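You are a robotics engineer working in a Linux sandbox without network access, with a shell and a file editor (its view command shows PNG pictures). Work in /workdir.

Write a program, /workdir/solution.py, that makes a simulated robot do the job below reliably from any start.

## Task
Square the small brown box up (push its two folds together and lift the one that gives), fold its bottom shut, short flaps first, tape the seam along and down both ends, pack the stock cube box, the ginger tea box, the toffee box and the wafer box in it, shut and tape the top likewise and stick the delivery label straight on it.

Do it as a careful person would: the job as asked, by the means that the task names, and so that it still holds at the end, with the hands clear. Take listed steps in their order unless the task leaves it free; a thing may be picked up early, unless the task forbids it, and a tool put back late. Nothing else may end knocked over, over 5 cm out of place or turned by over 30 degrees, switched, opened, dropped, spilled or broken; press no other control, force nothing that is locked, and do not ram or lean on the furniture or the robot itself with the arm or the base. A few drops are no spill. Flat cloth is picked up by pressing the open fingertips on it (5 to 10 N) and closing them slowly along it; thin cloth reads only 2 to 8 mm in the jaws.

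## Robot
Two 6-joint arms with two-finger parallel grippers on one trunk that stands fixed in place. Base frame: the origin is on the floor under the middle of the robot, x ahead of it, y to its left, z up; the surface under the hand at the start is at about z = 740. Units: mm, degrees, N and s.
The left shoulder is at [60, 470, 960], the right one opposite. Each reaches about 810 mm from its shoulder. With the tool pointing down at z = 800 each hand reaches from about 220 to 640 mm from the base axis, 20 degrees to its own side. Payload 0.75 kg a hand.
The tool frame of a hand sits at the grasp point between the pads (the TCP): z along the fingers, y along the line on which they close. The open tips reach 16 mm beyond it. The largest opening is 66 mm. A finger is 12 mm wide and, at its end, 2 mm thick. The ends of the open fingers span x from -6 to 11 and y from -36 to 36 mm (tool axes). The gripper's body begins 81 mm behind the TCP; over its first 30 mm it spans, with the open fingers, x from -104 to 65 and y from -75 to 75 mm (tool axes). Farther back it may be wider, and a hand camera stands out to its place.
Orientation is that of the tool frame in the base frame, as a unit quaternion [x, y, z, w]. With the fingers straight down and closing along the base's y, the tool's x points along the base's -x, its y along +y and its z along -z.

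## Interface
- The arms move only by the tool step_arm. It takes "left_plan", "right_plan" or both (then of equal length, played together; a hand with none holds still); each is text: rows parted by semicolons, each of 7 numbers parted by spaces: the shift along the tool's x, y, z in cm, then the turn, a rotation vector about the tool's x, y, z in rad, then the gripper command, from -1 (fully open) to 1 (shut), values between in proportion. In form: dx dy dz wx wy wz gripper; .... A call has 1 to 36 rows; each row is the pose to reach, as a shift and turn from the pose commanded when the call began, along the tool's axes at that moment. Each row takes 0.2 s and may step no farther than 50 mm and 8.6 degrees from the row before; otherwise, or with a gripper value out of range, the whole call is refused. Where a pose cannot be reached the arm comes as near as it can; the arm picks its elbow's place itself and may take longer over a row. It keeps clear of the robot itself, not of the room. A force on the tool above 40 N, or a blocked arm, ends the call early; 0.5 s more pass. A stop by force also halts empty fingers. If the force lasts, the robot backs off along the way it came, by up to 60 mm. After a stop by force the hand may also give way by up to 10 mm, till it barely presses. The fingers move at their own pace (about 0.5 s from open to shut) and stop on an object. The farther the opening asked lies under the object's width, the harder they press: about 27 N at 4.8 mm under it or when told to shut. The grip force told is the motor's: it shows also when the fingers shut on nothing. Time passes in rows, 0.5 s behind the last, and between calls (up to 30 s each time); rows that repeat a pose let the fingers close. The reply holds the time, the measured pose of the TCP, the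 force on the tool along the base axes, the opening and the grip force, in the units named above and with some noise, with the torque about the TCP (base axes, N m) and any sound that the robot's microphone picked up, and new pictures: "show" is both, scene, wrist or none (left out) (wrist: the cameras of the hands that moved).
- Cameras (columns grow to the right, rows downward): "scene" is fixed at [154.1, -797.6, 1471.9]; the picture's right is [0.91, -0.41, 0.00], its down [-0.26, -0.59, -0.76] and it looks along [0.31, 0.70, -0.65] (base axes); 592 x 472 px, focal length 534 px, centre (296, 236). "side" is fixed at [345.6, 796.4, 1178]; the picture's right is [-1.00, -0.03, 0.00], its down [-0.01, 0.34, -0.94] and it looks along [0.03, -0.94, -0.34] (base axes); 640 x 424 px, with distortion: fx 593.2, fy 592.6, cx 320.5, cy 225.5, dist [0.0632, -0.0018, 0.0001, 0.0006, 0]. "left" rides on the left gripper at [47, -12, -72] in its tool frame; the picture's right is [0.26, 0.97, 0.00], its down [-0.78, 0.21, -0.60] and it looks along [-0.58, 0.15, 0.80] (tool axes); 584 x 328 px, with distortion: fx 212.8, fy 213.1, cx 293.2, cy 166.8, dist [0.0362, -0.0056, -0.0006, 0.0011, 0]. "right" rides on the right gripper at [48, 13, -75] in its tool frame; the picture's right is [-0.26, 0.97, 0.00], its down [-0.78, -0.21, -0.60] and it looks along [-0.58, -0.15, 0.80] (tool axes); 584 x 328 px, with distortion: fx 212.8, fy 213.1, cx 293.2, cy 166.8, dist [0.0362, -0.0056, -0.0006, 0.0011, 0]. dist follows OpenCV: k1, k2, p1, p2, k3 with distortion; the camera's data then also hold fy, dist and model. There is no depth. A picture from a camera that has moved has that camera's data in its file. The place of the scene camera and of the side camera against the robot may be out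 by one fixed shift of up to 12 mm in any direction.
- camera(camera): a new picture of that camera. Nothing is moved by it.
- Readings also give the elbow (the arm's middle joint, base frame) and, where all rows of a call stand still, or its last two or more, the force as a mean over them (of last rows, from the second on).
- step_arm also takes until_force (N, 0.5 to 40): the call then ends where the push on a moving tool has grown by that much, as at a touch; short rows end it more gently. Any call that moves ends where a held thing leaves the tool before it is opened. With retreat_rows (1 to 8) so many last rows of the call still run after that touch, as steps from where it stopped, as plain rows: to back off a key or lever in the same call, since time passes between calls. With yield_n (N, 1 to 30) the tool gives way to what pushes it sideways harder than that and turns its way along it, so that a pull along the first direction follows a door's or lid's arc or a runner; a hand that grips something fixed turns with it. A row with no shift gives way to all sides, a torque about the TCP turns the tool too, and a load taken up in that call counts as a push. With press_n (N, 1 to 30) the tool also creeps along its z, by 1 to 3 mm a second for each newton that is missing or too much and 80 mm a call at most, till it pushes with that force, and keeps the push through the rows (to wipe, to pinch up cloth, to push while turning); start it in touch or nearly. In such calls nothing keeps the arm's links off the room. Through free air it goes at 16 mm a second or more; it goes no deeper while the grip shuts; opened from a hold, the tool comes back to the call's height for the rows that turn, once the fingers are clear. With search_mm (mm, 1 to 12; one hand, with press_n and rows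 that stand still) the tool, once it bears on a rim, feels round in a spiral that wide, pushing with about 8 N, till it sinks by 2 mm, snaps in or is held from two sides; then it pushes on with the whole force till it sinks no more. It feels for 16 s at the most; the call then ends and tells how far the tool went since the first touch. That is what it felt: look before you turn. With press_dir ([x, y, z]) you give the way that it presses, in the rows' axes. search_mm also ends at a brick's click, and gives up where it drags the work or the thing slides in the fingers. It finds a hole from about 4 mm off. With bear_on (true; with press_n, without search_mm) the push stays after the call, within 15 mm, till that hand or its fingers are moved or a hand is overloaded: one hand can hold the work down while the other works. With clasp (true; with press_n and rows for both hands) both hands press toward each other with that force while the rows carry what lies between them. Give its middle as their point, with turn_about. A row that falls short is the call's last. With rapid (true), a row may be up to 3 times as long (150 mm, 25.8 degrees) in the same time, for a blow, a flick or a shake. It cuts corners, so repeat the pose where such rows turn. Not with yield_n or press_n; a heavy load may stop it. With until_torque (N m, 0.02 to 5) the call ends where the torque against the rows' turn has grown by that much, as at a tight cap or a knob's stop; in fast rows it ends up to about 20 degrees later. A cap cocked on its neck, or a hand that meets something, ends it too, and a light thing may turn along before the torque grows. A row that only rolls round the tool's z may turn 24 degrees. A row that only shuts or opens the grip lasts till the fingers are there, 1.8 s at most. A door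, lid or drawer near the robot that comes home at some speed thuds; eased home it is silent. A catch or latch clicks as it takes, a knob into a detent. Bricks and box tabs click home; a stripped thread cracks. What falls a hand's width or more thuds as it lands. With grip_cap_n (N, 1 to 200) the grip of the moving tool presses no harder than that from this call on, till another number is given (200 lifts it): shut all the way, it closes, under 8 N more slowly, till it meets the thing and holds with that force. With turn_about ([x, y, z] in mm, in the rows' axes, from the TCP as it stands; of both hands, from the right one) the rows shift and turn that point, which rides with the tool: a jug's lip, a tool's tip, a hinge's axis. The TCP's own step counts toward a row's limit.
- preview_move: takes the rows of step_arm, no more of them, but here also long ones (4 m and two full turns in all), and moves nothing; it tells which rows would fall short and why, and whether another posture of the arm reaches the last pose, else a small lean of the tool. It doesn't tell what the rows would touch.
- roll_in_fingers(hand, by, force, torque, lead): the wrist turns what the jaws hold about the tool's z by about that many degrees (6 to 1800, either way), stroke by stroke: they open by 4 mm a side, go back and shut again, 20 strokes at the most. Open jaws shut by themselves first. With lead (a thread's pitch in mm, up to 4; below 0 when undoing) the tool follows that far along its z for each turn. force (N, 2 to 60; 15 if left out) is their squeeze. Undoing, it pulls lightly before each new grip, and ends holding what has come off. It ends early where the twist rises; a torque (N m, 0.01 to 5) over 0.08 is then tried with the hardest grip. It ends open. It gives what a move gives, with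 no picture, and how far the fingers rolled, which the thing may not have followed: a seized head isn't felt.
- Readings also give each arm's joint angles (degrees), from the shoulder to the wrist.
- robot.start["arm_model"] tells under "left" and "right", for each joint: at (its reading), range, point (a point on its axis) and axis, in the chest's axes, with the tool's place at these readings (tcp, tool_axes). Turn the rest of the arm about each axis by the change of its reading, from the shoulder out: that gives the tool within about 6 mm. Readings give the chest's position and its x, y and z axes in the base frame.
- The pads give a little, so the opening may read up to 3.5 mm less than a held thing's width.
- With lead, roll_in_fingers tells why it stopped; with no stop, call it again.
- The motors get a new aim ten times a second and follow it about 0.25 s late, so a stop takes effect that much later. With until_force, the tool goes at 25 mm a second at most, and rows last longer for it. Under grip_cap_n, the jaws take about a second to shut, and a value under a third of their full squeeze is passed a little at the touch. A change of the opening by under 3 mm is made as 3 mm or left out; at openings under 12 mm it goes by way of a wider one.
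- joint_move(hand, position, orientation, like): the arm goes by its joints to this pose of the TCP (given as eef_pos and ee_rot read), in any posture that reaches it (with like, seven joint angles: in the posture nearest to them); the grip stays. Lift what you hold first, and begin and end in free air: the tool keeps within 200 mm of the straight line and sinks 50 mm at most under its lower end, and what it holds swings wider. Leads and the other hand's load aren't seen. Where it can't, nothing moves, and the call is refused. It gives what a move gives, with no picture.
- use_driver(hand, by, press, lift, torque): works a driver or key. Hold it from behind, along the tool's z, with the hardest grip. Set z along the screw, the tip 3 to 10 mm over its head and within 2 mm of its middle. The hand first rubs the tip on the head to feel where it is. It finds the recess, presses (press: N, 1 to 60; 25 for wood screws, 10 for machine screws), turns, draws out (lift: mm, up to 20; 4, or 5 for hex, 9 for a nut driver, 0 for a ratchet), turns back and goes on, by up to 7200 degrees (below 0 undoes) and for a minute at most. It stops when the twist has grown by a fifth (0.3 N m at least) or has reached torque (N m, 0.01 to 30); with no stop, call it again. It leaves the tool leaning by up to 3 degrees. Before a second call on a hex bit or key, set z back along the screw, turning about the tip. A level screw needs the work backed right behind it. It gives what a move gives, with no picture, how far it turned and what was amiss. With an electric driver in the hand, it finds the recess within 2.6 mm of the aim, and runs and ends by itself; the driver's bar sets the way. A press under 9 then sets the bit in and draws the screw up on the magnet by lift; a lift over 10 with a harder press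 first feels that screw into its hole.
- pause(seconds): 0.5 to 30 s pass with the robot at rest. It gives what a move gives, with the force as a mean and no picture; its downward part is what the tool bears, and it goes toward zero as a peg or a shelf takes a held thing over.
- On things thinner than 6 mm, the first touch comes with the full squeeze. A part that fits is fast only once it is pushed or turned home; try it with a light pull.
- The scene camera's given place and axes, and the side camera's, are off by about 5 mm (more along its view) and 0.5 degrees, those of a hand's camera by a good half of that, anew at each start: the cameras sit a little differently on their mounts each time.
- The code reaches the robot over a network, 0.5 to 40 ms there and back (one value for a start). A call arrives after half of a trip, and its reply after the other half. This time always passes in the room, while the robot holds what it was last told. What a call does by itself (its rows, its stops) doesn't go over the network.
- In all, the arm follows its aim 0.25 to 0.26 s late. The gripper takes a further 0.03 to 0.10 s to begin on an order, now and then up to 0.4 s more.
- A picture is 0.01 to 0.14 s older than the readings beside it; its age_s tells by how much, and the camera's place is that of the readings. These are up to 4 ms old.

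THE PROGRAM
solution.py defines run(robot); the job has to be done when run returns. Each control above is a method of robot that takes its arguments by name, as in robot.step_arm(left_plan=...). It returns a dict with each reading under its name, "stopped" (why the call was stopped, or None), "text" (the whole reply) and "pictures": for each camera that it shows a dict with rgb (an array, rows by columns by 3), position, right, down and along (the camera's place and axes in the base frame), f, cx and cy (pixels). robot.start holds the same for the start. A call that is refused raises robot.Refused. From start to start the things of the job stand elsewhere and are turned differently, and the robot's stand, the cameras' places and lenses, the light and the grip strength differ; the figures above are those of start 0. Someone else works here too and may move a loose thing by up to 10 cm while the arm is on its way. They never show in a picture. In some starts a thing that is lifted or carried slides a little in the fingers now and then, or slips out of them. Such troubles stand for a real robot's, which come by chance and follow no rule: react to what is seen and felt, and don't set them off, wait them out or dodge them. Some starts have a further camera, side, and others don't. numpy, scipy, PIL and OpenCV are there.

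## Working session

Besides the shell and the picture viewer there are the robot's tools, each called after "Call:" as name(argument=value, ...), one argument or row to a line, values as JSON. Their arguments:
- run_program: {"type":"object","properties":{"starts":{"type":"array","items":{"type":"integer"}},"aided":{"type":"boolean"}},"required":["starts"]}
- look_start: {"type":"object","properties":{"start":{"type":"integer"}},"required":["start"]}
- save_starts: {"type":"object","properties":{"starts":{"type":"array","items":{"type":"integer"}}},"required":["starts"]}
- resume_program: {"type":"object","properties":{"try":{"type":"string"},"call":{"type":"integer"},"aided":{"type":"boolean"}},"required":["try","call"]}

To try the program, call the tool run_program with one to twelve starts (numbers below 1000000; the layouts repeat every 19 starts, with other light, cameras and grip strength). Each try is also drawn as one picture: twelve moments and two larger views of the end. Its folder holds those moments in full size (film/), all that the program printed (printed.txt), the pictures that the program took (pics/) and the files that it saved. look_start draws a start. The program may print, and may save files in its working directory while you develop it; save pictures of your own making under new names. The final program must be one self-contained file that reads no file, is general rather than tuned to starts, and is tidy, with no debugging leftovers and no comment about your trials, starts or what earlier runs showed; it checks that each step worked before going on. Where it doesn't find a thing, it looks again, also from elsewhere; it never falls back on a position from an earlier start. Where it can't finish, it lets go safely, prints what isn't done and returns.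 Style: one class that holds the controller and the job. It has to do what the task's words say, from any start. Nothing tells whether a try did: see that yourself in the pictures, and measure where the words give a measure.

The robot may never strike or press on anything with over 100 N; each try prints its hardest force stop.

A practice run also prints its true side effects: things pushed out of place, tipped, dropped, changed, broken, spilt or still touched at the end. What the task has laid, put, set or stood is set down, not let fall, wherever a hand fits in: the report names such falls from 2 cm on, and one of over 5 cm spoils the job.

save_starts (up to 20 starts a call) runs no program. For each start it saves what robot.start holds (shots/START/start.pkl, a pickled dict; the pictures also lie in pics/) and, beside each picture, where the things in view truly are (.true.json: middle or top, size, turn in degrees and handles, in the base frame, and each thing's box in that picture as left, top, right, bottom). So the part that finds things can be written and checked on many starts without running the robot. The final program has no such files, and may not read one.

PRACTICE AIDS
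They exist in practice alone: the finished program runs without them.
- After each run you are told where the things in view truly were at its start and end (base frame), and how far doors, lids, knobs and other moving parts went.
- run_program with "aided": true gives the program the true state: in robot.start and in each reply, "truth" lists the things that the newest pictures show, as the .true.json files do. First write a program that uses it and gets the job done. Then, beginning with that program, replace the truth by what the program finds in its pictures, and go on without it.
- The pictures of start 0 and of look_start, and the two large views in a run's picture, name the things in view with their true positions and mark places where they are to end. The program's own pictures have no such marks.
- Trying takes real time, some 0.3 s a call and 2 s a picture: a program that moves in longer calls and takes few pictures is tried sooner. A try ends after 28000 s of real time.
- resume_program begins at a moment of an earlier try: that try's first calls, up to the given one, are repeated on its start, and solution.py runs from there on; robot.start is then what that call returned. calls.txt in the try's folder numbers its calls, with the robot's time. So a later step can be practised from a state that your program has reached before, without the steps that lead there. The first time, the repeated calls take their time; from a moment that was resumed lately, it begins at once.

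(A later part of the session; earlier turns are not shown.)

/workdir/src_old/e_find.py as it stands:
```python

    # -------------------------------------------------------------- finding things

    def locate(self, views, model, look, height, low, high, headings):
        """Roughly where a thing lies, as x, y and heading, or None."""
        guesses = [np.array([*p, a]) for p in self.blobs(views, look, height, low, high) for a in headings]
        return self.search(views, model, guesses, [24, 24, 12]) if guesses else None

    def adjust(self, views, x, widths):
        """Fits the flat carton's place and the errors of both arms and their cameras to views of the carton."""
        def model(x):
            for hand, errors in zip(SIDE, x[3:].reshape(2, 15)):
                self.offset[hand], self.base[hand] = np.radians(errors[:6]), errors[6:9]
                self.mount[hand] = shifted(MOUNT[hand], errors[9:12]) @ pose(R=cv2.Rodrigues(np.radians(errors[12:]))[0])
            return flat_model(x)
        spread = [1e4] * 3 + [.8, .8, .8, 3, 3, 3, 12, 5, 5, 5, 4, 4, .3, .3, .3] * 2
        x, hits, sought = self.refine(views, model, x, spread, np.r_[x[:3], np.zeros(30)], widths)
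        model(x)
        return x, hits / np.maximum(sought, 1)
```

```bash
cd /workdir && cat src/b_see.py src/b_things.py src/c_ctrl.py
```

```text
# ------------------------------------------------------------------ pictures

# Colours as log(R / G) and log(B / G). Dark and white are greys, told apart by their brightness.
COLOURS = ['table', 'grey', 'card', 'tape', 'yellow', 'green', 'red', 'blue', 'dark', 'white', 'hidden']
SWATCHES = np.array([(0, -.15, .08), (1, 0, -.04), (1, .02, -.12), (2, .18, -.32), (2, .26, -.45), (3, .38, -.8),
                     (3, .38, -.6), (4, .17, -1), (4, .1, -.62), (5, -.45, -.6), (5, -.25, -.32), (6, .9, -.2),
                     (6, .45, -.1), (7, -.38, .38)], np.float32)


def chroma(rgb, blur=.8):
    logs = np.log(cv2.GaussianBlur(rgb, (0, 0), blur) + 12)
    return logs[..., ::2] - logs[..., 1:2]


def colour_cast(rgb):
    """A camera's cast, told by the card in one of its pictures."""
    away = chroma(rgb).reshape(-1, 2) - SWATCHES[3, 1:]
    return .7 * np.median(np.vstack([away[np.linalg.norm(away, axis=1) < .14], np.zeros((300, 2), np.float32)]), 0)


def classify(rgb, cast):
    """The colour of each pixel, as its place in COLOURS."""
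    hues = chroma(rgb) - cast
    distances = ((hues[:, :, None] - SWATCHES[:, 1:]) ** 2).sum(-1)
    colours = SWATCHES[distances.argmin(-1), 0].astype(np.uint8)
    light = cv2.GaussianBlur(rgb[..., 1], (0, 0), .8)
    table = np.median(np.append(light[(colours == 0) & (light > 70)], [130] * 500))
    colours[(colours < 2) & (light < .5 * table)] = COLOURS.index('dark')
    colours[(colours < 2) & (np.abs(hues - SWATCHES[1, 1:]).sum(-1) < .18) & (light > min(1.3 * table, 220))] = COLOURS.index('white')
    return colours


def evidence(view, look):
    """For each pixel 1, 0 or -1: it has a colour named in look before the slash, after it, or another."""
    if look not in view:
        own, doubtful = (np.isin(view['colours'], [COLOURS.index(name) for name in names.split()])
                         for names in (look + ' hidden').split('/'))
        own = cv2.morphologyEx(own.astype(np.uint8), cv2.MORPH_CLOSE, np.ones((11 if look.startswith('white') else 5,) * 2))
        if look != CARD:
            cv2.fillPoly(own, cv2.findContours(own, cv2.RETR_EXTERNAL, cv2.CHAIN_APPROX_SIMPLE)[0], 1)
        view[look] = np.where(own, 1, doubtful - 1).astype(np.float32)
    return view[look]


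def project(view, camera, points):
    seen = (points - camera[:3, 3]) @ camera[:3, :3]
    return seen[:, :2] / np.maximum(seen[:, 2:], 15) * view['focus'] + view['centre']


def rays(view, pixels):
    """Directions of pixels in the camera's frame."""
    return unit(np.concatenate([(pixels - view['centre']) / view['focus'], np.ones_like(pixels[..., :1])], -1))


def outline(view, pixels, groups):
    """The mask that convex shapes cover, and the corners round each. A group lists a shape's rows of pixels."""
    mask = np.zeros(view['colours'].shape, np.uint8)
    hulls = [group[cv2.convexHull(pixels[group].astype(np.float32), returnPoints=False)[:, 0]] for group in groups]
    for hull in hulls:
        cv2.fillConvexPoly(mask, np.rint(pixels[hull] * 8).astype(np.int32), 1, shift=3)
    return mask, hulls


def edges(view, look, pixels, groups, width):
    """Seeks the picture's edges across a model's outline.

    Gives A and b such that A @ pixels.ravel() - b are the distances to them, and the number of places sought.
    """
    mask, hulls = outline(view, pixels, groups)
    first, second = np.concatenate(hulls), np.concatenate([np.roll(hull, -1) for hull in hulls])
    counts = (np.linalg.norm(pixels[second] - pixels[first], axis=1) / 5).astype(int)
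    share = np.concatenate([(np.arange(n) + .75) / (n + .5) for n in counts])[:, None]
    first, second = np.repeat(first, counts), np.repeat(second, counts)
    points = pixels[first] * (1 - share) + pixels[second] * share
    normals = unit(pixels[second] - pixels[first]) @ [[0, -1], [1, 0]]

    def across(image, steps, order=0):
        return map_coordinates(image, (points[:, None] + steps[..., None] * normals[:, None]).T[::-1], order=order).T

    steps = np.arange(-width - 4., width + 5)
    profile = across(evidence(view, look), steps)
    sought = ~across(mask, np.array([2., 4.])).any(1) & (np.abs(profile[:, width + 2:width + 7]).min(1) > 0)
    step = np.lib.stride_tricks.sliding_window_view(profile, 8, 1) @ [1, 1, 1, 1, -1, -1, -1, -1]
    worth = np.where(step >= 6, np.cumsum(profile, 1)[:, 3:-4] - .5 * np.abs(steps[3:-4]), -999)
    found = steps[3:-4][worth.argmax(1)] + .5
    shades = np.stack([across(layer, found[:, None] + np.arange(-4., 5), 1) for layer in view['layers']], -1)
    slope = np.maximum((np.diff(shades, axis=1) * (shades[:, -2:-1] - shades[:, 1:2])).sum(-1), 1e-3) ** 3
    found += slope @ np.arange(-3.5, 4) / slope.sum(1)
    good = ~across(mask, np.array([2., 4.])).any(1) & (step.max(1, initial=0) >= 6)
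    A = np.zeros((len(points), *pixels.shape))
    A[np.arange(len(A)), first], A[np.arange(len(A)), second] = normals * (1 - share), normals * share
    return A[good].reshape(-1, pixels.size), ((points * normals).sum(1) + found)[good], (sought | good).sum()


def grown(mask, pixels):
    return cv2.dilate(mask.astype(np.uint8), cv2.getStructuringElement(cv2.MORPH_ELLIPSE, (2 * pixels + 1,) * 2)) > 0

# ------------------------------------------------------------------ the things
# A thing is known by a vector x that begins with its place on the table and its heading.
# Its model is a dict from looks (see evidence) to convex shapes, each given by its corners.

CARD = 'card tape/yellow green red blue'
GOODS = {'stock cube box': ('yellow', (75, 48, 30)), 'ginger tea box': ('green', (80, 52, 40)),
         'toffee box': ('red', (78, 50, 32)), 'wafer box': ('blue', (80, 54, 38))}
FACES = ([0, 1, 2], [0, 2, 1], [1, 2, 0])
GUN_HEIGHT, FEEDER_HEIGHT = 769, 815.3
ROLLER = np.array([141, -49, 0.])
GUN_BALLS = np.array([(35, 11, 0, 58), (95, -25, 0, 36), (135, -42, 0, 32), (-70, -18, -5, 24), (-105, -18, -5, 24),
                      (-138, -18, -5, 24)], float)


def flat_model(x):
    """The flat carton about its middle: x from its left fold to its right one, y toward its top flaps."""
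    sheets = [(-184, 7, -35, 12, 124), (-33, 12.5, 183, 12.5, 128), (-184, 1, 34, 1, 128), (36, 1, 184, 4, 124)]
    shapes = [apply(lying(x), [(u, s * half, z) for u, z in ((left, low), (right, high)) for s in (1, -1)])
              for left, low, right, high, half in sheets]
    return {CARD: shapes + [corners(block(lying(x), [-183, -123, 4], [183, 123, 7]))]}


def flat_solids(x):
    return [block(lying(x), [-185, -128, 0], [185, 128, 13])]


def goods_solids(name, x):
    """One of the goods; x[3] tells on which face it lies."""
    half = np.array(GOODS[name][1])[FACES[round(x[3])]] / 2
    return [(lying(x, TABLE + half[2]), half)]


def goods_look(name):
    others = [colour for colour, _ in GOODS.values() if colour != GOODS[name][0]]
    return GOODS[name][0] + '/white ' + ' '.join(others)


def gun_model(G):
    """The tape gun: x from its handle to its roller, z along the axis of the roll."""
    def disc(radius, low, high):
        return apply(G, [(36 + radius * cos(a), 9.5 + radius * sin(a), z) for a in range(0, 360, 15) for z in (low, high)])
    handle = [(x, -18 + s * y, t * z) for x in (-152.5, -23) for y, z in ((11, 11), (7, 16))
              for s in (1, -1) for t in (1, -1)]
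    return {'tape red/card white': [disc(54.3, -24, 24)], 'red/white': [disc(37, 25, 26), apply(G, handle)]}


def gun_solids(x):
    G = lying(x, GUN_HEIGHT)
    roll = [block(G @ pose([36, 10, 0], rot(UP, a)), [-50, -27, -29], [50, 27, 29]) for a in (0, 60, 120)]
    return roll + [block(G, [-154, -30, -29], [-20, -6, 16]), block(G, [80, -62, -29], [154, 10, 27])]


def label_solid(L):
    return block(L, [-57, -38, 0], [57, 38, 0])


def feeder_solids(x):
    return [block(lying(x, FEEDER_HEIGHT), [-33, -60, -75], [85, 60, -1]), label_solid(lying(x, FEEDER_HEIGHT))]


def leaflet_solids(x, depth=150):
    return [block(lying(x) @ pose(R=rot(EY, 25)), [0, -212, 0], [depth, 212, 300])]


def thing(solids, look, height, distance, slant, model=None, extras=()):
    """How to see a thing: at what height to aim, from how far, how slanted, and the spread of its further numbers."""
    return dict(solids=solids, look=look, height=height, distance=distance, slant=slant, spread=[40, 40, 20, *extras],
                model=model or (lambda x: {look: [corners(solid) for solid in solids(x)]}))


THINGS = {
    'flat': thing(flat_solids, CARD, 750, (330, 450), (0, 35), flat_model),
    'tube': thing(partial(box_solids, 'tube'), CARD, 820, (340, 480), (25, 55), extras=[20, 2, 2, 2, 2]),
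    'inverted': thing(partial(box_solids, 'inverted'), CARD, 870, (380, 480), (45, 65), extras=[4, 3, 3, 3, 3]),
    'upright': thing(partial(box_solids, 'upright'), CARD, 820, (340, 460), (40, 60), extras=[1, 3, 3, 3, 3]),
    'tape gun': thing(gun_solids, 'tape/', 780, (200, 290), (0, 30), lambda x: gun_model(lying(x, GUN_HEIGHT))),
    'feeder': thing(feeder_solids, 'white/', FEEDER_HEIGHT, (180, 280), (0, 40),
                    lambda x: {'white/': [corners(feeder_solids(x)[1])]}),
    'label': thing(lambda x: [label_solid(lying(x, BOX_HEIGHT['upright'] + TOP + 1))], 'white/', 846, (190, 290), (0, 45)),
    'leaflet': thing(leaflet_solids, 'white/', 800, (400, 500), (20, 60),
                     lambda x: {'white/card tape grey': [corners(leaflet_solids(x, 0)[0])]}),
    **{name: thing(partial(goods_solids, name), goods_look(name), 765, (190, 290), (0, 30), extras=[.01])
       for name in GOODS}}
STANCES = ('flat', 'tube', 'inverted', 'upright')

BEST, GOOD, WORST = 27, 8, -25
TAPING_OUTLINE = ((160, 60, 88), (126, -2, 88), (126, 66, 94), (100, 62, 100), (-100, 62, 102), (-127, 63, 84), (-127, 63, 56),
                  (-127, 63, 28), (-122, 14, 28), (-122, 8, 44), (-150, 0, 56))
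PACKING_GRIPS = [(pitch / 4 - 2, pitch, 0, side) for pitch in (8, 15) for side in (1, -1)]
SHIFTING_GRIPS = [(abs(pitch) / 8 + abs(roll) / 1.5, pitch, roll, side) for pitch in (0, 12, -12, 24, -24, 36)
                  for roll in (0, 9, -9, 17, -17, 23, -23, 28, -28) for side in (1, -1)]


class Trouble(Exception):
    """A step could not be done."""


class Packer:
    """The two arms, what is known of the table, and the job."""

    def __init__(self, robot):
        self.robot = robot
        self.reading = robot.start
        self.random = np.random.default_rng(0)
        # Calibration: joint offsets, shift of the arm's base, pose of the camera on the hand.
        self.offset = {h: np.zeros(6) for h in SIDE}
        self.base = {h: np.zeros(3) for h in SIDE}
        self.mount = dict(MOUNT)
        self.cast = {}
        # Control: wanted joint readings, their last direction, a correction, and the pose last commanded.
        self.wanted = {h: self.joints(h) for h in SIDE}
        self.way = {h: np.zeros(6) for h in SIDE}
        self.trim = {h: np.zeros(6) for h in SIDE}
        self.load = {h: np.zeros(4) for h in SIDE}
        self.command = {h: forward(h, q - lag(h, q, 0, self.load[h])) for h, q in self.wanted.items()}
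        self.opening = {h: OPEN for h in SIDE}
        # The room: each thing's numbers and blocks, balls round what each hand holds, and the hands that are at work.
        self.known = {}
        self.stance = 'flat'
        self.solids = {'stand': [block(pose(), [-200, -800, 700], [175, 800, 836])],
                       'shoulders': [block(pose(p), [-90, -90, -150], [80, 90, 50]) for p in SHOULDER.values()]}
        self.held = {h: np.zeros((0, 4)) for h in SIDE}
        self.holding = {}
        self.busy = set()
        self.heard = ''
        # The job: where the box is shut and where it is filled, and what is packed.
        self.bench = self.filling = None
        self.packed = []

    # -------------------------------------------------------------- where the arms are

    def joints(self, hand):
        return np.radians(np.delete(self.reading[hand + '_joint angles'], 2))

    def tool(self, hand, q):
        return shifted(forward(hand, q + self.offset[hand]), self.base[hand])

    def at(self, hand):
        return self.tool(hand, self.joints(hand))

    def aim(self, hand):
        return self.tool(hand, self.wanted[hand])

    def postures(self, hand, T):
        found = [q - self.offset[hand] for q in inverse(hand, shifted(T, -self.base[hand]))]
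        return [q for q in found if (q > JOINT_LOW).all() and (q < JOINT_HIGH).all()]

    def balls(self, hand, path, opening=None, held=None):
        """Centres (postures x balls x 3) and radii of the balls round an arm, its hand and its load."""
        if opening is None:
            opening = self.reading[hand + '_width'] if hand in self.holding else self.opening[hand]
        points, _, R = chain(hand, np.atleast_2d(path) + self.offset[hand])
        points = points + self.base[hand]
        local = np.vstack([hand_balls(hand, opening), self.held[hand] if held is None else held])
        share = np.linspace(.15, 1, 6)[:, None]
        fore = points[:, 4:5] + share * (points[:, 2:3] - points[:, 4:5])
        centres = points[:, 5:6] + local[:, :3] @ R.transpose(0, 2, 1)
        return np.concatenate([centres, fore], 1), np.r_[local[:, 3], [36] * 6]

    def obstacles(self, ignore=()):
        return [solid for name in self.solids if name not in ignore for solid in self.solids[name]]

    def arm_gap(self, hand, path):
        """For each posture, the distance to the other arm."""
        (centres, radii), (theirs, sizes) = self.balls(hand, path), self.balls(OTHER[hand], self.wanted[OTHER[hand]])
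        square = (centres ** 2).sum(-1)[..., None] + (theirs[0] ** 2).sum(-1) - 2 * centres @ theirs[0].T
        return ((np.sqrt(np.maximum(square, 0)) - sizes).min(-1) - radii).min(1)

    def clearance(self, hand, path, ignore=(), opening=None):
        """For each posture, the least distance to the table, the things on it and the other arm."""
        centres, radii = self.balls(hand, path, opening)
        room = np.full(centres.shape[:2], 999.0) if 'table' in ignore else centres[..., 2] - TABLE
        for solid in self.obstacles(ignore):
            room = np.minimum(room, block_distance(centres, solid))
        room = (room - radii).min(1)
        return room if 'arm' in ignore else np.minimum(room, self.arm_gap(hand, path) - 15)

    # -------------------------------------------------------------- planning

    def follow(self, hand, q, poses, counts):
        """The joint path from q along straight lines through poses, or None if the arm cannot follow."""
        path, start = [q], self.tool(hand, q)
        for T, count in zip(poses, counts):
            done, step = 0.0, 1 / count
            while done < 1 - 1e-9:
                found = self.postures(hand, between(start, T, min(1, done + step)))
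                found = [f for f in found if np.abs(f - path[-1]).max() < .25]
                if found:
                    path.append(found[0])
                    done, step = done + step, min(2 * step, 1 / count)
                elif step * count > .2:
                    step /= 2
                else:
                    return None
            start = T

    @staticmethod
    def counts(start, poses, mm, deg):
        steps = [apart(A, B) for A, B in zip([start] + poses, poses)]
        return [max(1, math.ceil(max(far / mm, turn / deg))) for far, turn in steps]

    def ways(self, hand, poses):
        """The joint paths, one for each posture of the wrist that can do it, through these poses."""
        counts = self.counts(poses[0], poses[1:], 30, 7)
        paths = [self.follow(hand, q, poses[1:], counts) for q in self.postures(hand, poses[0])]
        return [p for p in paths if p is not None]

    @staticmethod
    def ease(path):
        """Degrees to spare along a path: to the joint ends, a stretched elbow and a straight wrist."""
        return math.degrees(min((path - JOINT_LOW).min(), (JOINT_HIGH - path).min(), path[:, 2].min() - .4,
                                np.abs(path[:, 4]).min() + .05))

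    def rate(self, hand, poses, ignore=(), opening=None):
        """The merit (BEST at most) of the best joint path through poses, and that path."""
        best = (-999, None)
        for path in self.ways(hand, poses):
            ease, room = self.ease(path), self.clearance(hand, path, (*ignore, 'arm'), opening).min()
            merit = min(ease, 15) + min(room, 12) + 4 * min(ease - 4, 0) + 4 * min(room - 1, 0)
            merit -= .3 * np.abs(path[0] - self.wanted[hand]).sum()
            best = max(best, (merit, path), key=lambda r: r[0])
        return best

    @staticmethod
    def best(options, merit):
        """Of options (cost, ...), the one whose merit less its cost is greatest, without its cost; and its merit."""
        score, found = -9999, (None, -999)
        for cost, *option in sorted(options, key=lambda o: o[0]):
            if score >= BEST - 2 - cost:
                break
            value = merit(*option)
            if value - cost > score:
                score, found = value - cost, (option, value)
        return found

    def choose(self, hand, script, options, ignore=(), opening=None):
        """The poses that a script gives for the best of its options, and their merit."""
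        option, merit = self.best(options, lambda *o: self.rate(hand, script(*o), ignore, opening)[0])
        return script(*option), merit

    def route(self, hand, goal, ignore=()):
        """Corners of a joint path to the goal posture that keeps clear of everything and does not tip the load."""
        start, scale = self.wanted[hand], np.array([500, 500, 400, 200, 250, 120])
        ends = np.array([start, goal])
        at_ends = self.clearance(hand, ends, ignore)

        def length(a, b):
            return np.linalg.norm((a - b) * scale, axis=-1)

        def lever(path):
            return np.abs(np.cross(self.load[hand][:3], chain(hand, path)[2][:, 2])[:, 1]).max()

        def free(a, b):
            path = np.linspace(a, b, int(length(a, b) / 12) + 2)
            straight = path[np.abs(path[:, 4]) < .17, 3]
            if len(straight) and np.ptp(straight) > .5 or lever(path) > lever(ends) + 4:
                return False
            needed = np.minimum((at_ends - 2 + .15 * length(path[:, None], ends)).min(1), 22)
            return (self.clearance(hand, path, ignore) >= needed).all()

        if free(start, goal):
            return [start, goal]
        trees = [[[start]], [[goal]]]
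        for attempt in range(1200):
            mine, theirs = trees[attempt % 2], trees[1 - attempt % 2]
            branch = mine[self.random.integers(len(mine))]
            new = branch[-1] + self.random.uniform(0, .4) * (theirs[0][0] - branch[-1])
            new = new + (self.random.normal(size=6) - [0, 1, .5, 0, 0, 0]) * self.random.uniform(20, 110) / scale
            new = np.clip(new, np.maximum(JOINT_LOW, [-1, -.9, .5, -9, -9, -9]), np.minimum(JOINT_HIGH, [1.8, 9, 2.7, 9, 9, 9]))
            if abs(new[4]) < .2 or not free(branch[-1], new):
                continue
            mine.append(branch + [new])
            nearest = min(theirs, key=lambda b: length(b[-1], new) * self.random.uniform(.6, 1))
            if free(new, nearest[-1]):
                corners = (mine[-1] + nearest[::-1])[::1 - 2 * (attempt % 2)]
                short = [0]
                while short[-1] < len(corners) - 1:
                    short.append(next(k for k in range(len(corners) - 1, short[-1], -1)
                                      if k == short[-1] + 1 or free(corners[short[-1]], corners[k])))
                return [corners[k] for k in short]
        raise Trouble('the %s arm has no free way' % hand)

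    # -------------------------------------------------------------- moving

    def call(self, control, **arguments):
        reply = getattr(self.robot, control)(**arguments)
        if 'clock' in reply:
            self.reading = reply
        self.heard += ''.join(line for line in reply['text'].split('\n') if line.startswith('heard'))
        return reply

    def play(self, paths, **options):
        """Plays joint paths of equal length, aiming past sag and friction."""
        first = 0
        while first < len(next(iter(paths.values()))):
            plans = {hand + '_plan': self.rows(hand, path[first:first + 36]) for hand, path in paths.items()}
            reply = self.call('step_arm', **plans, **options)
            if not reply['stopped'] and 'out of reach' not in reply['text']:
                first += 36
                continue
            for hand in paths:
                self.wanted[hand], self.way[hand], self.trim[hand] = self.joints(hand), np.zeros(6), np.zeros(6)
                self.command[hand] = forward(hand, self.wanted[hand])
            row = re.search(r'row (\d+).*held thing left', reply['text'])
            if not row or self.holding.keys() & paths.keys():
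                raise Trouble('a move ended early: %s' % (reply['stopped'] or 'it was out of reach'))
            first += int(row[1])

    def rows(self, hand, path):
        origin, rows = inv(self.command[hand]), []
        for q in path:
            self.way[hand] = np.clip(self.way[hand] + np.degrees(q - self.wanted[hand]) / .1, -1, 1)
            self.wanted[hand] = q
            self.trim[hand] = self.trim[hand] * (self.trim[hand] * self.way[hand] > 0)
            aim = forward(hand, q + self.trim[hand] - lag(hand, q, self.way[hand], self.load[hand]))
            far, turn = apart(self.command[hand], aim)
            self.command[hand] = between(self.command[hand], aim, 1 / max(far / 49, turn / 8.4, 1))
            step = origin @ self.command[hand]
            row = [*step[:3, 3] / 10, *rotvec(step[:3, :3]), 1 - 2 * self.opening[hand] / OPEN]
            rows.append(' '.join('%.6f' % v for v in row))
        return ';'.join(rows)

    def move(self, targets, mm=24, deg=5, **options):
        """Moves hands along straight lines, each to a pose or through a list of poses, mm and deg a row."""
        targets = {h: [T] if isinstance(T, np.ndarray) else list(T) for h, T in targets.items()}
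        counts = np.max([self.counts(self.aim(h), T, mm, deg) for h, T in targets.items()], 0)
        paths = {h: [self.wanted[h]] for h in targets}
        for leg, count in enumerate(counts):
            for count in (count, 2 * count, 4 * count):
                legs = {h: self.follow(h, paths[h][-1], [T[leg]], [count]) for h, T in targets.items()}
                if any(p is None for p in legs.values()):
                    raise Trouble('a move is out of reach')
                if len({len(p) for p in legs.values()}) == 1:
                    break
            for hand, path in legs.items():
                paths[hand] += list(path[1:]) + [path[-1]] * (max(map(len, legs.values())) - len(path))
        self.play({h: p[1:] for h, p in paths.items()}, **options)

    def travel(self, hand, goal, ignore=()):
        """Takes an arm round whatever is in its way to a posture, more slowly if it carries something."""
        self.trim[hand] = np.zeros(6)
        stops, path, pace = self.route(hand, goal, ignore), [], .65 if hand in self.holding else 1
        for a, b in zip(stops, stops[1:]):
            poses = [forward(hand, q) for q in np.linspace(a, b, 13)]
            far, turn = 12 * np.max([apart(A, B) for A, B in zip(poses, poses[1:])], 0)
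            count = math.ceil(max(far / 36, turn / 6.8, np.abs(a - b).max() / .2, .5) / pace)
            path += [a + (b - a) * k / count for k in (.3, *range(1, count), count - .3, count)]
        self.play({hand: path + [goal]})

    def park(self, hand):
        rest = pose([300, 450 * SIDE[hand], 1090], rot(EY, -25) @ DOWN)
        postures = [q for roll in range(0, 360, 45) for q in self.postures(hand, rest @ pose(R=rot(UP, roll)))]
        self.travel(hand, min(postures, key=lambda q: np.abs(q - self.wanted[hand]).sum()))

    def reach(self, hand, poses, ignore=()):
        """Travels to the first of some poses, in the posture from which the rest are best followed."""
        merit, path = self.rate(hand, poses, ignore)
        if merit < WORST:
            raise Trouble('the %s hand cannot get at its work' % hand)
        if OTHER[hand] not in self.busy and self.arm_gap(hand, path).min() < 50:
            self.park(OTHER[hand])
        self.travel(hand, path[0])

    def settle(self, *hands):
        """Makes up for what friction still holds the joints back."""
        for hand in hands:
            error = self.wanted[hand] - self.joints(hand)
            self.trim[hand] = self.trim[hand] + np.where(error * self.way[hand] > 0, error, 0)
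        self.play({h: [self.wanted[h]] for h in hands})

    def jaws(self, hand, opening, rows=2, **options):
        self.opening[hand] = opening
        self.play({hand: [self.wanted[hand]] * rows}, **options)
        return self.reading[hand + '_width']
```

```bash
cd /workdir && cat src/d_look.py src/e_find.py src/f_carry.py
```

```text
    # -------------------------------------------------------------- looking

    def viewpoints(self, hand, target, distance, slant, ignore=(), headings=(0, 360), below=-17, count=300):
        """Postures from which the hand's camera has a free sight of a point, so many degrees below its axis."""
        found, chance, solids = [], self.random.uniform, self.obstacles(ignore)
        theirs, sizes = self.balls(OTHER[hand], self.wanted[OTHER[hand]])
        for _ in range(count):
            along = lean(rot(UP, chance(*headings)) @ EX, chance(*slant))
            eye = target - chance(*distance) * along
            camera = pose(eye, rot(along, chance(0, 360)) @ axes(along, x=EX) @ rot(EX, below))
            postures = [q for q in self.postures(hand, camera @ inv(self.mount[hand])) if self.ease(q[None]) > 10]
            sight = np.linspace(eye, target - 70 * along, 12)
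            if postures and (np.linalg.norm(sight[:, None] - theirs, axis=2) - sizes).min() > 30 \
                    and all(block_distance(sight, solid).min() > 15 for solid in solids):
                found += postures
        found = np.reshape(found, (-1, 6))
        return found[(self.clearance(hand, found, opening=OPEN) > 35) & (found[:, 2] < 2.5)] if len(found) else found

    def picture(self, hand):
        """A view from a hand's camera: straightened, sorted by colour, with the arms marked as hiding it."""
        shot = self.call('camera', camera=hand)['pictures'][hand]
        view = dict(hand=hand, joints=self.joints(hand), focus=np.array([shot['f'], shot.get('fy', shot['f'])]),
                    centre=np.array([shot['cx'], shot['cy']]) - .5)
        lens = np.vstack([np.column_stack([np.diag(view['focus']), view['centre']]), UP])
        rgb = cv2.undistort(shot['rgb'], lens, np.array(shot.get('dist', [0] * 5), float)).astype(np.float32)
        colours = view['colours'] = classify(rgb, self.cast.setdefault(hand, colour_cast(rgb)))
        fingers = np.vstack([(FINGER + [0, self.reading[hand + '_width'] / 2, 0]) * [1, s, 1] for s in (1, -1)])
        fingers = outline(view, project(view, self.mount[hand], fingers), np.arange(len(fingers)).reshape(2, -1))[0]
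        other, (height, width) = OTHER[hand], colours.shape
        centres, radii = self.balls(other, self.joints(other), held=np.zeros((0, 4)))
        centres = apply(inv(self.camera(view)), centres[0])
        sight = rays(view, np.stack(np.meshgrid(np.arange(1.5, width, 4), np.arange(1.5, height, 4)), -1))
        beside = np.sqrt(np.abs((centres ** 2).sum(1) - np.maximum(sight @ centres.T, 0) ** 2)) - radii
        beside = cv2.resize(beside.min(-1), (width, height))
        plain = grown(~grown(~np.isin(colours, [COLOURS.index('grey'), COLOURS.index('dark')]) & (fingers == 0), 2), 3)
        vivid = np.isin(colours, [COLOURS.index(name) for name in ('yellow', 'green', 'red', 'blue')])
        hidden = ~vivid & ((fingers > 0) | (beside < -2)) | plain & (grown(fingers, 20) | (beside < 30))
        colours[hidden | grown(rgb.max(-1) == 0, 2)] = COLOURS.index('hidden')
        return dict(view, rgb=rgb, layers=[*cv2.split(chroma(rgb, .4)), rgb[..., 1] / 500])

    def camera(self, view):
        return self.tool(view['hand'], view['joints']) @ self.mount[view['hand']]

    def drawn(self, views, model):
        """The pixels of a model's corners in each view, and for each look the rows of its shapes."""
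        shapes = [shape for look in model for shape in model[look]]
        rows = iter(np.split(np.arange(sum(map(len, shapes))), np.cumsum([len(shape) for shape in shapes])))
        pixels = np.array([project(view, self.camera(view), np.vstack(shapes)) for view in views])
        return pixels, {look: [next(rows) for _ in model[look]] for look in model}

    def cover(self, views, model):
        """The sum of the evidence that a model covers."""
        pixels, groups = self.drawn(views, model)
        total = 0
        for (view, seen), look in itertools.product(zip(views, pixels), groups):
            mask = outline(view, seen, groups[look])[0]
            total += cv2.mean(evidence(view, look), mask)[0] * cv2.countNonZero(mask)
        return total

    def search(self, views, model, guesses, steps):
        """The parameters, climbed to from the best of some guesses, with which a model covers most evidence.

        Those from the fifth on are the angles of flaps, which may hardly show: they change only for a clear gain.
        """
        def worth(x):
            return self.cover(views, model(x)) - np.minimum(40 * np.abs(x - guesses[0])[4:], 350).sum()
        results = []
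        for score, x in sorted(((worth(x), x) for x in guesses), key=lambda r: -r[0])[:3]:
            for scale in (1, .5, .25, .12):
                before = None
                while before != score:
                    before = score
                    for step in np.vstack([np.diag(steps), -np.diag(steps)]) * scale:
                        trial = worth(x + step) if step.any() else score
                        if trial > score + 2:
                            score, x = trial, x + step
            results.append((score, np.array(x, float)))
        return max(results, key=lambda r: r[0])[1]

    def refine(self, views, model, x, spread, prior=None, widths=(10, 6, 3, 2)):
        """Fits a model's outline to the edges in the views.

        Gives its numbers, for each view how many edge points it hit and sought, and how unsure each number is.
        """
        prior = x if prior is None else prior
        for width in widths:
            pixels, groups = self.drawn(views, model(x))
            slopes = np.stack([self.drawn(views, model(x + d))[0] - pixels for d in .01 * np.eye(len(x))], -1) / .01
            found = [(k, *edges(view, look, pixels[k], groups[look], width))
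                     for k, view in enumerate(views) for look in groups]
            misses = np.concatenate([A @ pixels[k].ravel() - b for k, A, b, _ in found])
            J = np.vstack([A @ slopes[k].reshape(-1, len(x)) for k, A, _, _ in found])
            step, stiff = np.zeros(len(x)), (max(width / 3, 1) / np.array(spread, float)) ** 2
            for scale in (1, .5, .3, .25, .25):
                weighted = J.T / (1 + ((misses + J @ step) / (scale * width)) ** 2)
                step = -np.linalg.solve(weighted @ J + np.diag(stiff), weighted @ misses + stiff * (x - prior))
            x = x + step
        owners = np.concatenate([[k] * len(b) for k, _, b, _ in found]).astype(int)
        hits = np.bincount(owners, np.abs(misses + J @ step) < 1.5, len(views))
        sought = np.bincount([k for k, *_ in found], [sought for *_, sought in found])
        return x, hits, sought, np.sqrt(np.diag(np.linalg.inv(weighted @ J + np.diag(stiff))))

    def blobs(self, views, look, height, low, high):
        """Where patches of a look lie at some height, within these bounds of x and y."""
        found = []
        for view in views:
            camera = self.camera(view)
            _, _, stats, middles = cv2.connectedComponentsWithStats(cv2.erode((evidence(view, look) > 0).astype(np.uint8), None))
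            for sight in rays(view, middles[1:][stats[1:, 4] > 40]) @ camera[:3, :3].T:
                point = (camera[:3, 3] + sight * (height - camera[2, 3]) / min(sight[2], -.01))[:2]
                if (point > low).all() and (point < high).all():
                    found.append(point)
        return found

    # -------------------------------------------------------------- finding things

    def note(self, name, x):
        """Keeps what is known of a thing; the box is one thing in whichever stance."""
        self.known[name] = np.array(x, float)
        if name in STANCES:
            self.stance = name
        if name != 'label':
            self.solids['box' if name in STANCES else name] = THINGS[name]['solids'](self.known[name])

    def fit(self, views, name, guesses):
        """A thing's numbers as some views show them, and whether its outline matches them well."""
        model, spread = THINGS[name]['model'], np.array(THINGS[name]['spread'])
        x = self.search(views, model, guesses, np.r_[20, 20, 10, np.where(spread[3:] > 10, 24, 0)])
        x, hits, sought, doubt = self.refine(views, model, x, spread)
        return x, hits.sum() > max(.5 * sought.sum(), 12) and doubt[:3].max() < 2

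    def spot(self, views, name, low, high, headings, extras=()):
        """Guesses at a thing's numbers, from the patches of its colour between two corners of the table."""
        patches = self.blobs(views, THINGS[name]['look'], THINGS[name]['height'], low, high)
        return [np.r_[p, a, extras] for p in patches for a in headings]

    def see(self, hand, name, here=False, otherwise=None):
        """Finds a thing anew with a hand's camera: from where that is, if here, and else or then from elsewhere.

        For the box, otherwise gives the angles that some flaps have if they are not as they should be.
        """
        kind, before, views = THINGS[name], self.known[name], []
        x = before
        for attempt in range(4):
            if attempt or not here:
                if attempt > 1 and OTHER[hand] not in self.busy:
                    self.park(OTHER[hand])
                fan = 22 + 15 * attempt if name in BOX_HEIGHT else 180
                places = self.viewpoints(hand, np.r_[x[:2], kind['height']], np.add(kind['distance'], [0, 60 * attempt]),
                                         np.add(kind['slant'], [0, 5 * attempt]),
                                         ('box' if name in (*STANCES, 'label') else name,),
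                                         heading(x[:2] - SHOULDER[hand][:2]) + np.array([-fan, fan]))
                places = [q for q in places if all(apart(self.tool(hand, q), self.tool(hand, view['joints']))[1] > 35
                                                   for view in views)]
                if not places:
                    continue
                self.opening[hand] = OPEN
                self.travel(hand, min(places, key=lambda q: np.abs(q - self.wanted[hand]).sum()))
            views = views[-1:] + [self.picture(hand)]
            turns = (0, 45, 90, 135) if name in GOODS else before[2] + np.array([-25, 0, 25])
            guesses = [before] + [guess for face in (range(3) if name in GOODS and attempt else [None])
                                  for guess in self.spot(views, name, before[:2] - 130 - 60 * attempt, before[:2] + 130 + 60 * attempt,
                                                         turns, before[3:] if face is None else face)]
            x, sure = self.fit(views, name, guesses + [with_flaps(guess, otherwise) for guess in guesses if otherwise])
            if sure:
                self.note(name, x)
                return x
        raise Trouble('the %s is not to be seen' % ('box' if name in STANCES else name))

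    def unmoved(self, hand, name):
        """Whether, seen from where a hand is, a thing still stands where it was found."""
        kind, before = THINGS[name], self.known[name]
        x, hits, sought, _ = self.refine([self.picture(hand)], kind['model'], before, np.minimum(kind['spread'], 4),
                                         widths=(16, 8, 4, 3))
        return hits[0] >= .3 * sought[0] - 3 and np.linalg.norm(x[:2] - before[:2]) < (16 if name in STANCES else 8)

    def adjust(self, views, x, widths):
        """Fits the flat carton's place and the errors of both arms and their cameras to views of the carton."""
        def model(x):
            for hand, errors in zip(SIDE, x[3:].reshape(2, 15)):
                self.offset[hand], self.base[hand] = np.radians(errors[:6]), errors[6:9]
                self.mount[hand] = shifted(MOUNT[hand], errors[9:12]) @ pose(R=cv2.Rodrigues(np.radians(errors[12:]))[0])
            return flat_model(x)
        spread = [1e4] * 3 + [.8, .8, .8, 3, 3, 3, 12, 5, 5, 5, 4, 4, .3, .3, .3] * 2
        x, hits, sought, _ = self.refine(views, model, x, spread, np.r_[x[:3], np.zeros(30)], widths)
        model(x)
        return x, hits / np.maximum(sought, 1)

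    def overview(self, shift):
        """Pictures of the whole table from both hands, high above it."""
        def above(hand, pitch):
            R = rot(EY, -pitch) @ rot(UP, -15 * SIDE[hand]) @ DOWN
            return pose([310 + 2 * pitch, 230 * SIDE[hand] - 100 + shift, 1110], R)
        views = []
        for hand in sorted(SIDE, key=lambda h: -self.arm_gap(h, self.postures(h, above(h, -5))[0])[0]):
            self.reach(hand, [above(hand, -5), above(hand, 15)])
        for pitch in (-5, 15):
            self.move({hand: [above(hand, pitch)] * 2 for hand in SIDE})
            views += [self.picture(hand) for hand in SIDE]
        return views

    def tour(self, hand, target, count=7):
        """Pictures of a point from postures that differ as much as they can."""
        places, chosen, views = self.viewpoints(hand, target, (200, 430), (0, 55), ('unseen',), count=1200), [self.wanted[hand]], []
        for _ in range(min(count, len(places))):
            chosen.append(places[np.linalg.norm((places[:, None] - chosen) * [2, 2, 2, 1, 1.5, .7], axis=2).min(1).argmax()])
        chosen = chosen[1:]
        while chosen:
            self.travel(hand, chosen.pop(np.argmin([np.abs(q - self.wanted[hand]).sum() for q in chosen])))
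            views.append(self.picture(hand))
        return views

    def survey(self):
        """Calibrates both arms on the flat carton's outline, and finds everything on the table."""
        self.solids['unseen'] = [block(pose(), [175, -800, 700], [900, 600, 830]), block(pose(), [640, -800, 700], [900, 600, 1050])]
        views = self.overview(self.random.uniform(-60, 60) if self.cast else 0)
        guesses = self.spot(views, 'flat', (120, -600), (680, 100), range(-135, -40, 30))
        if not guesses:
            raise Trouble('the flat box is not to be seen')
        x = np.r_[self.search(views, flat_model, guesses, [24, 24, 12]), np.zeros(30)]
        x, _ = self.adjust(views, x, (40, 30, 20, 10, 5, 3))
        for hand in SIDE:
            self.park(OTHER[hand])
            views += self.tour(hand, apply(lying(x), [-60 * SIDE[hand], 0, 0]))
        x, shares = self.adjust(views, x, (30, 20, 10, 5, 3, 2, 2))
        if np.sort(shares)[2] < .45:
            raise Trouble('the pictures of the flat box do not agree')
        self.note('flat', x[:3])
        areas = {'tape gun': ((200, -850), (780, -200), (-30, 0, 30, 60)), 'feeder': ((380, -150), (780, 450), (-30, 0, 30)),
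                 'leaflet': ((550, -750), (1100, 250), (-30, 0, 30)),
                 **{name: ((170, -220), (740, 480), (0, 45, 90, 135), 0) for name in GOODS}}
        for name, area in areas.items():
            guesses, model = self.spot(views[:4], name, *area), THINGS[name]['model']
            if not guesses and name != 'leaflet':
                raise Trouble('the %s is not to be seen' % name)
            if name == 'feeder':
                model = lambda x: {**THINGS['feeder']['model'](x), 'dark/white grey': [corners(feeder_solids(x)[0])]}
            if guesses:
                rough = self.search(views[:4], model, guesses, np.r_[24, 24, 12, np.zeros(len(guesses[0]) - 3)])
                self.note(name, self.fit(views, name, [rough])[0])
        del self.solids['unseen']

    # -------------------------------------------------------------- carrying things

    def take(self, hand, name, script, options, width, opening, force):
        """Closes a hand on a thing from above, the best way that a script gives. Gives the option for that way."""
        def plan():
            option, _ = self.best(options, lambda *o: self.rate(hand, script(*o), (name, 'table'), opening)[0])
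            self.reach(hand, script(*option), (name, 'table'))
            return option, script(*option)
        for _ in range(5):
            self.opening[hand], before = opening, self.known[name]
            plan()
            if np.linalg.norm(self.see(hand, name, here=True)[:2] - before[:2]) > 15:
                continue
            self.opening[hand] = opening
            option, way = plan()
            self.move({hand: way[1]}, mm=16)
            self.settle(hand)
            if self.unmoved(hand, name):
                self.move({hand: way[2]}, mm=8)
                if -5 < self.jaws(hand, 0, rows=6, grip_cap_n=force) - width < 9:
                    self.holding[hand] = (name, way, opening)
                    del self.solids[name]
                    return option
                self.jaws(hand, opening, grip_cap_n=200)
            self.move({hand: way[1::-1]}, mm=16)
        raise Trouble('the fingers missed the %s' % name)

    def put(self, hand, way, opening, into=None):
        """Sets what a hand holds down at the end of a way, and goes back along it."""
        self.reach(hand, way, ('table',))
        if into and not self.unmoved(hand, into):
            raise Trouble('the box has been moved')
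        self.move({hand: way[1:-1]}, mm=14)
        self.settle(hand)
        self.move({hand: way[-1]}, mm=6)
        self.unload(hand)
        self.jaws(hand, opening, rows=3, grip_cap_n=200)
        self.move({hand: way[1::-1] if len(way) == 3 else descent(way[-1])[0]}, mm=14)

    def unload(self, hand):
        self.load[hand], self.held[hand] = np.zeros(4), np.zeros((0, 4))
        return self.holding.pop(hand)[0]

    def put_back(self, hand):
        name, way, opening = self.holding[hand]
        self.put(hand, way[:1:-1], opening)
        self.note(name, self.known[name])

    def grip_for(self, hand, name, solid, grips):
        """The best of some grips on one of the goods, and its merit."""
        return self.best(grips, lambda *grip: self.rate(hand, goods_picking(solid, *grip), (name, 'table'), OPEN)[0])

    def lift_goods(self, hand, name, grips):
        """Picks up one of the goods, and gives the tool's pose in its frame."""
        def script(*grip):
            return goods_picking(self.solids[name][0], *grip)
        half = self.solids[name][0][1]
        pitch, _, side = self.take(hand, name, script, grips, 2 * half[1] - 1, OPEN, 6)
        grip = shifted(goods_grip(half, pitch, 0, side), (self.at(hand) - self.aim(hand))[2, 3] * UP)
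        self.load[hand][3] = .8
        self.held[hand] = np.array([[*apply(inv(grip), [x, 0, 0]), half[2]] for x in (-24, 0, 24)])
        self.move({hand: self.holding[hand][1][3:]}, mm=14)
        return grip

    def shift_goods(self, name, free=lambda solid: True):
        """Sets one of the goods on a free spot, if possible where the right hand can take it for packing."""
        def merit(x):
            solid, = goods_solids(name, x)
            if gap(solid, self.obstacles((name,))) < 25 or not free(solid):
                return -999
            handy = self.grip_for('right', name, solid, PACKING_GRIPS)[1]
            return self.rate(hand, descent(solid[0] @ grip), (name, 'table'), OPEN)[0] + np.clip(handy - 20, -12, 0)
        found = {hand: self.grip_for(hand, name, self.solids[name][0], SHIFTING_GRIPS) for hand in SIDE}
        hand = max(SIDE, key=lambda h: found[h][1] - abs(found[h][0][1]) / 1.5 + 4 * SIDE[h])
        pitch, _, side = found[hand][0]
        grip = goods_grip(self.solids[name][0][1], pitch, 0, side)
        spots = [(abs(y) / 100, np.r_[x, y, turn, self.known[name][3]])
                 for x in range(310, 500, 45) for y in range(-40, 400, 40) for turn in range(-165, 180, 45)]
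        if self.best(spots, merit)[1] < WORST:
            raise Trouble('there is no free spot for the %s' % name)
        grip = self.lift_goods(hand, name, SHIFTING_GRIPS)
        (spot,), _ = self.best(spots, merit)
        self.put(hand, descent(goods_solids(name, spot)[0][0] @ grip), OPEN)
        self.note(name, spot)

    def choose_both(self, script, options, openings, ignore=()):
        """The ways that a script gives the two hands for the best of its options."""
        option, _ = self.best(options, lambda *o: min(self.rate(hand, script(hand, *o), ('box', *ignore), opening)[0]
                                                      for hand, opening in zip(SIDE, openings)))
        return {hand: script(hand, *option) for hand in SIDE}

    def together(self, ways, openings, ignore=('box',)):
        """Takes both hands to the beginnings of their ways."""
        for hand, opening in zip(SIDE, openings):
            self.opening[hand] = opening
            self.reach(hand, ways[hand], ignore)
            self.busy.add(hand)
        self.busy.clear()

    def both(self, ways, first, last, mm):
        self.move({hand: ways[hand][first:last + 1] for hand in SIDE}, mm=mm, deg=6)
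```

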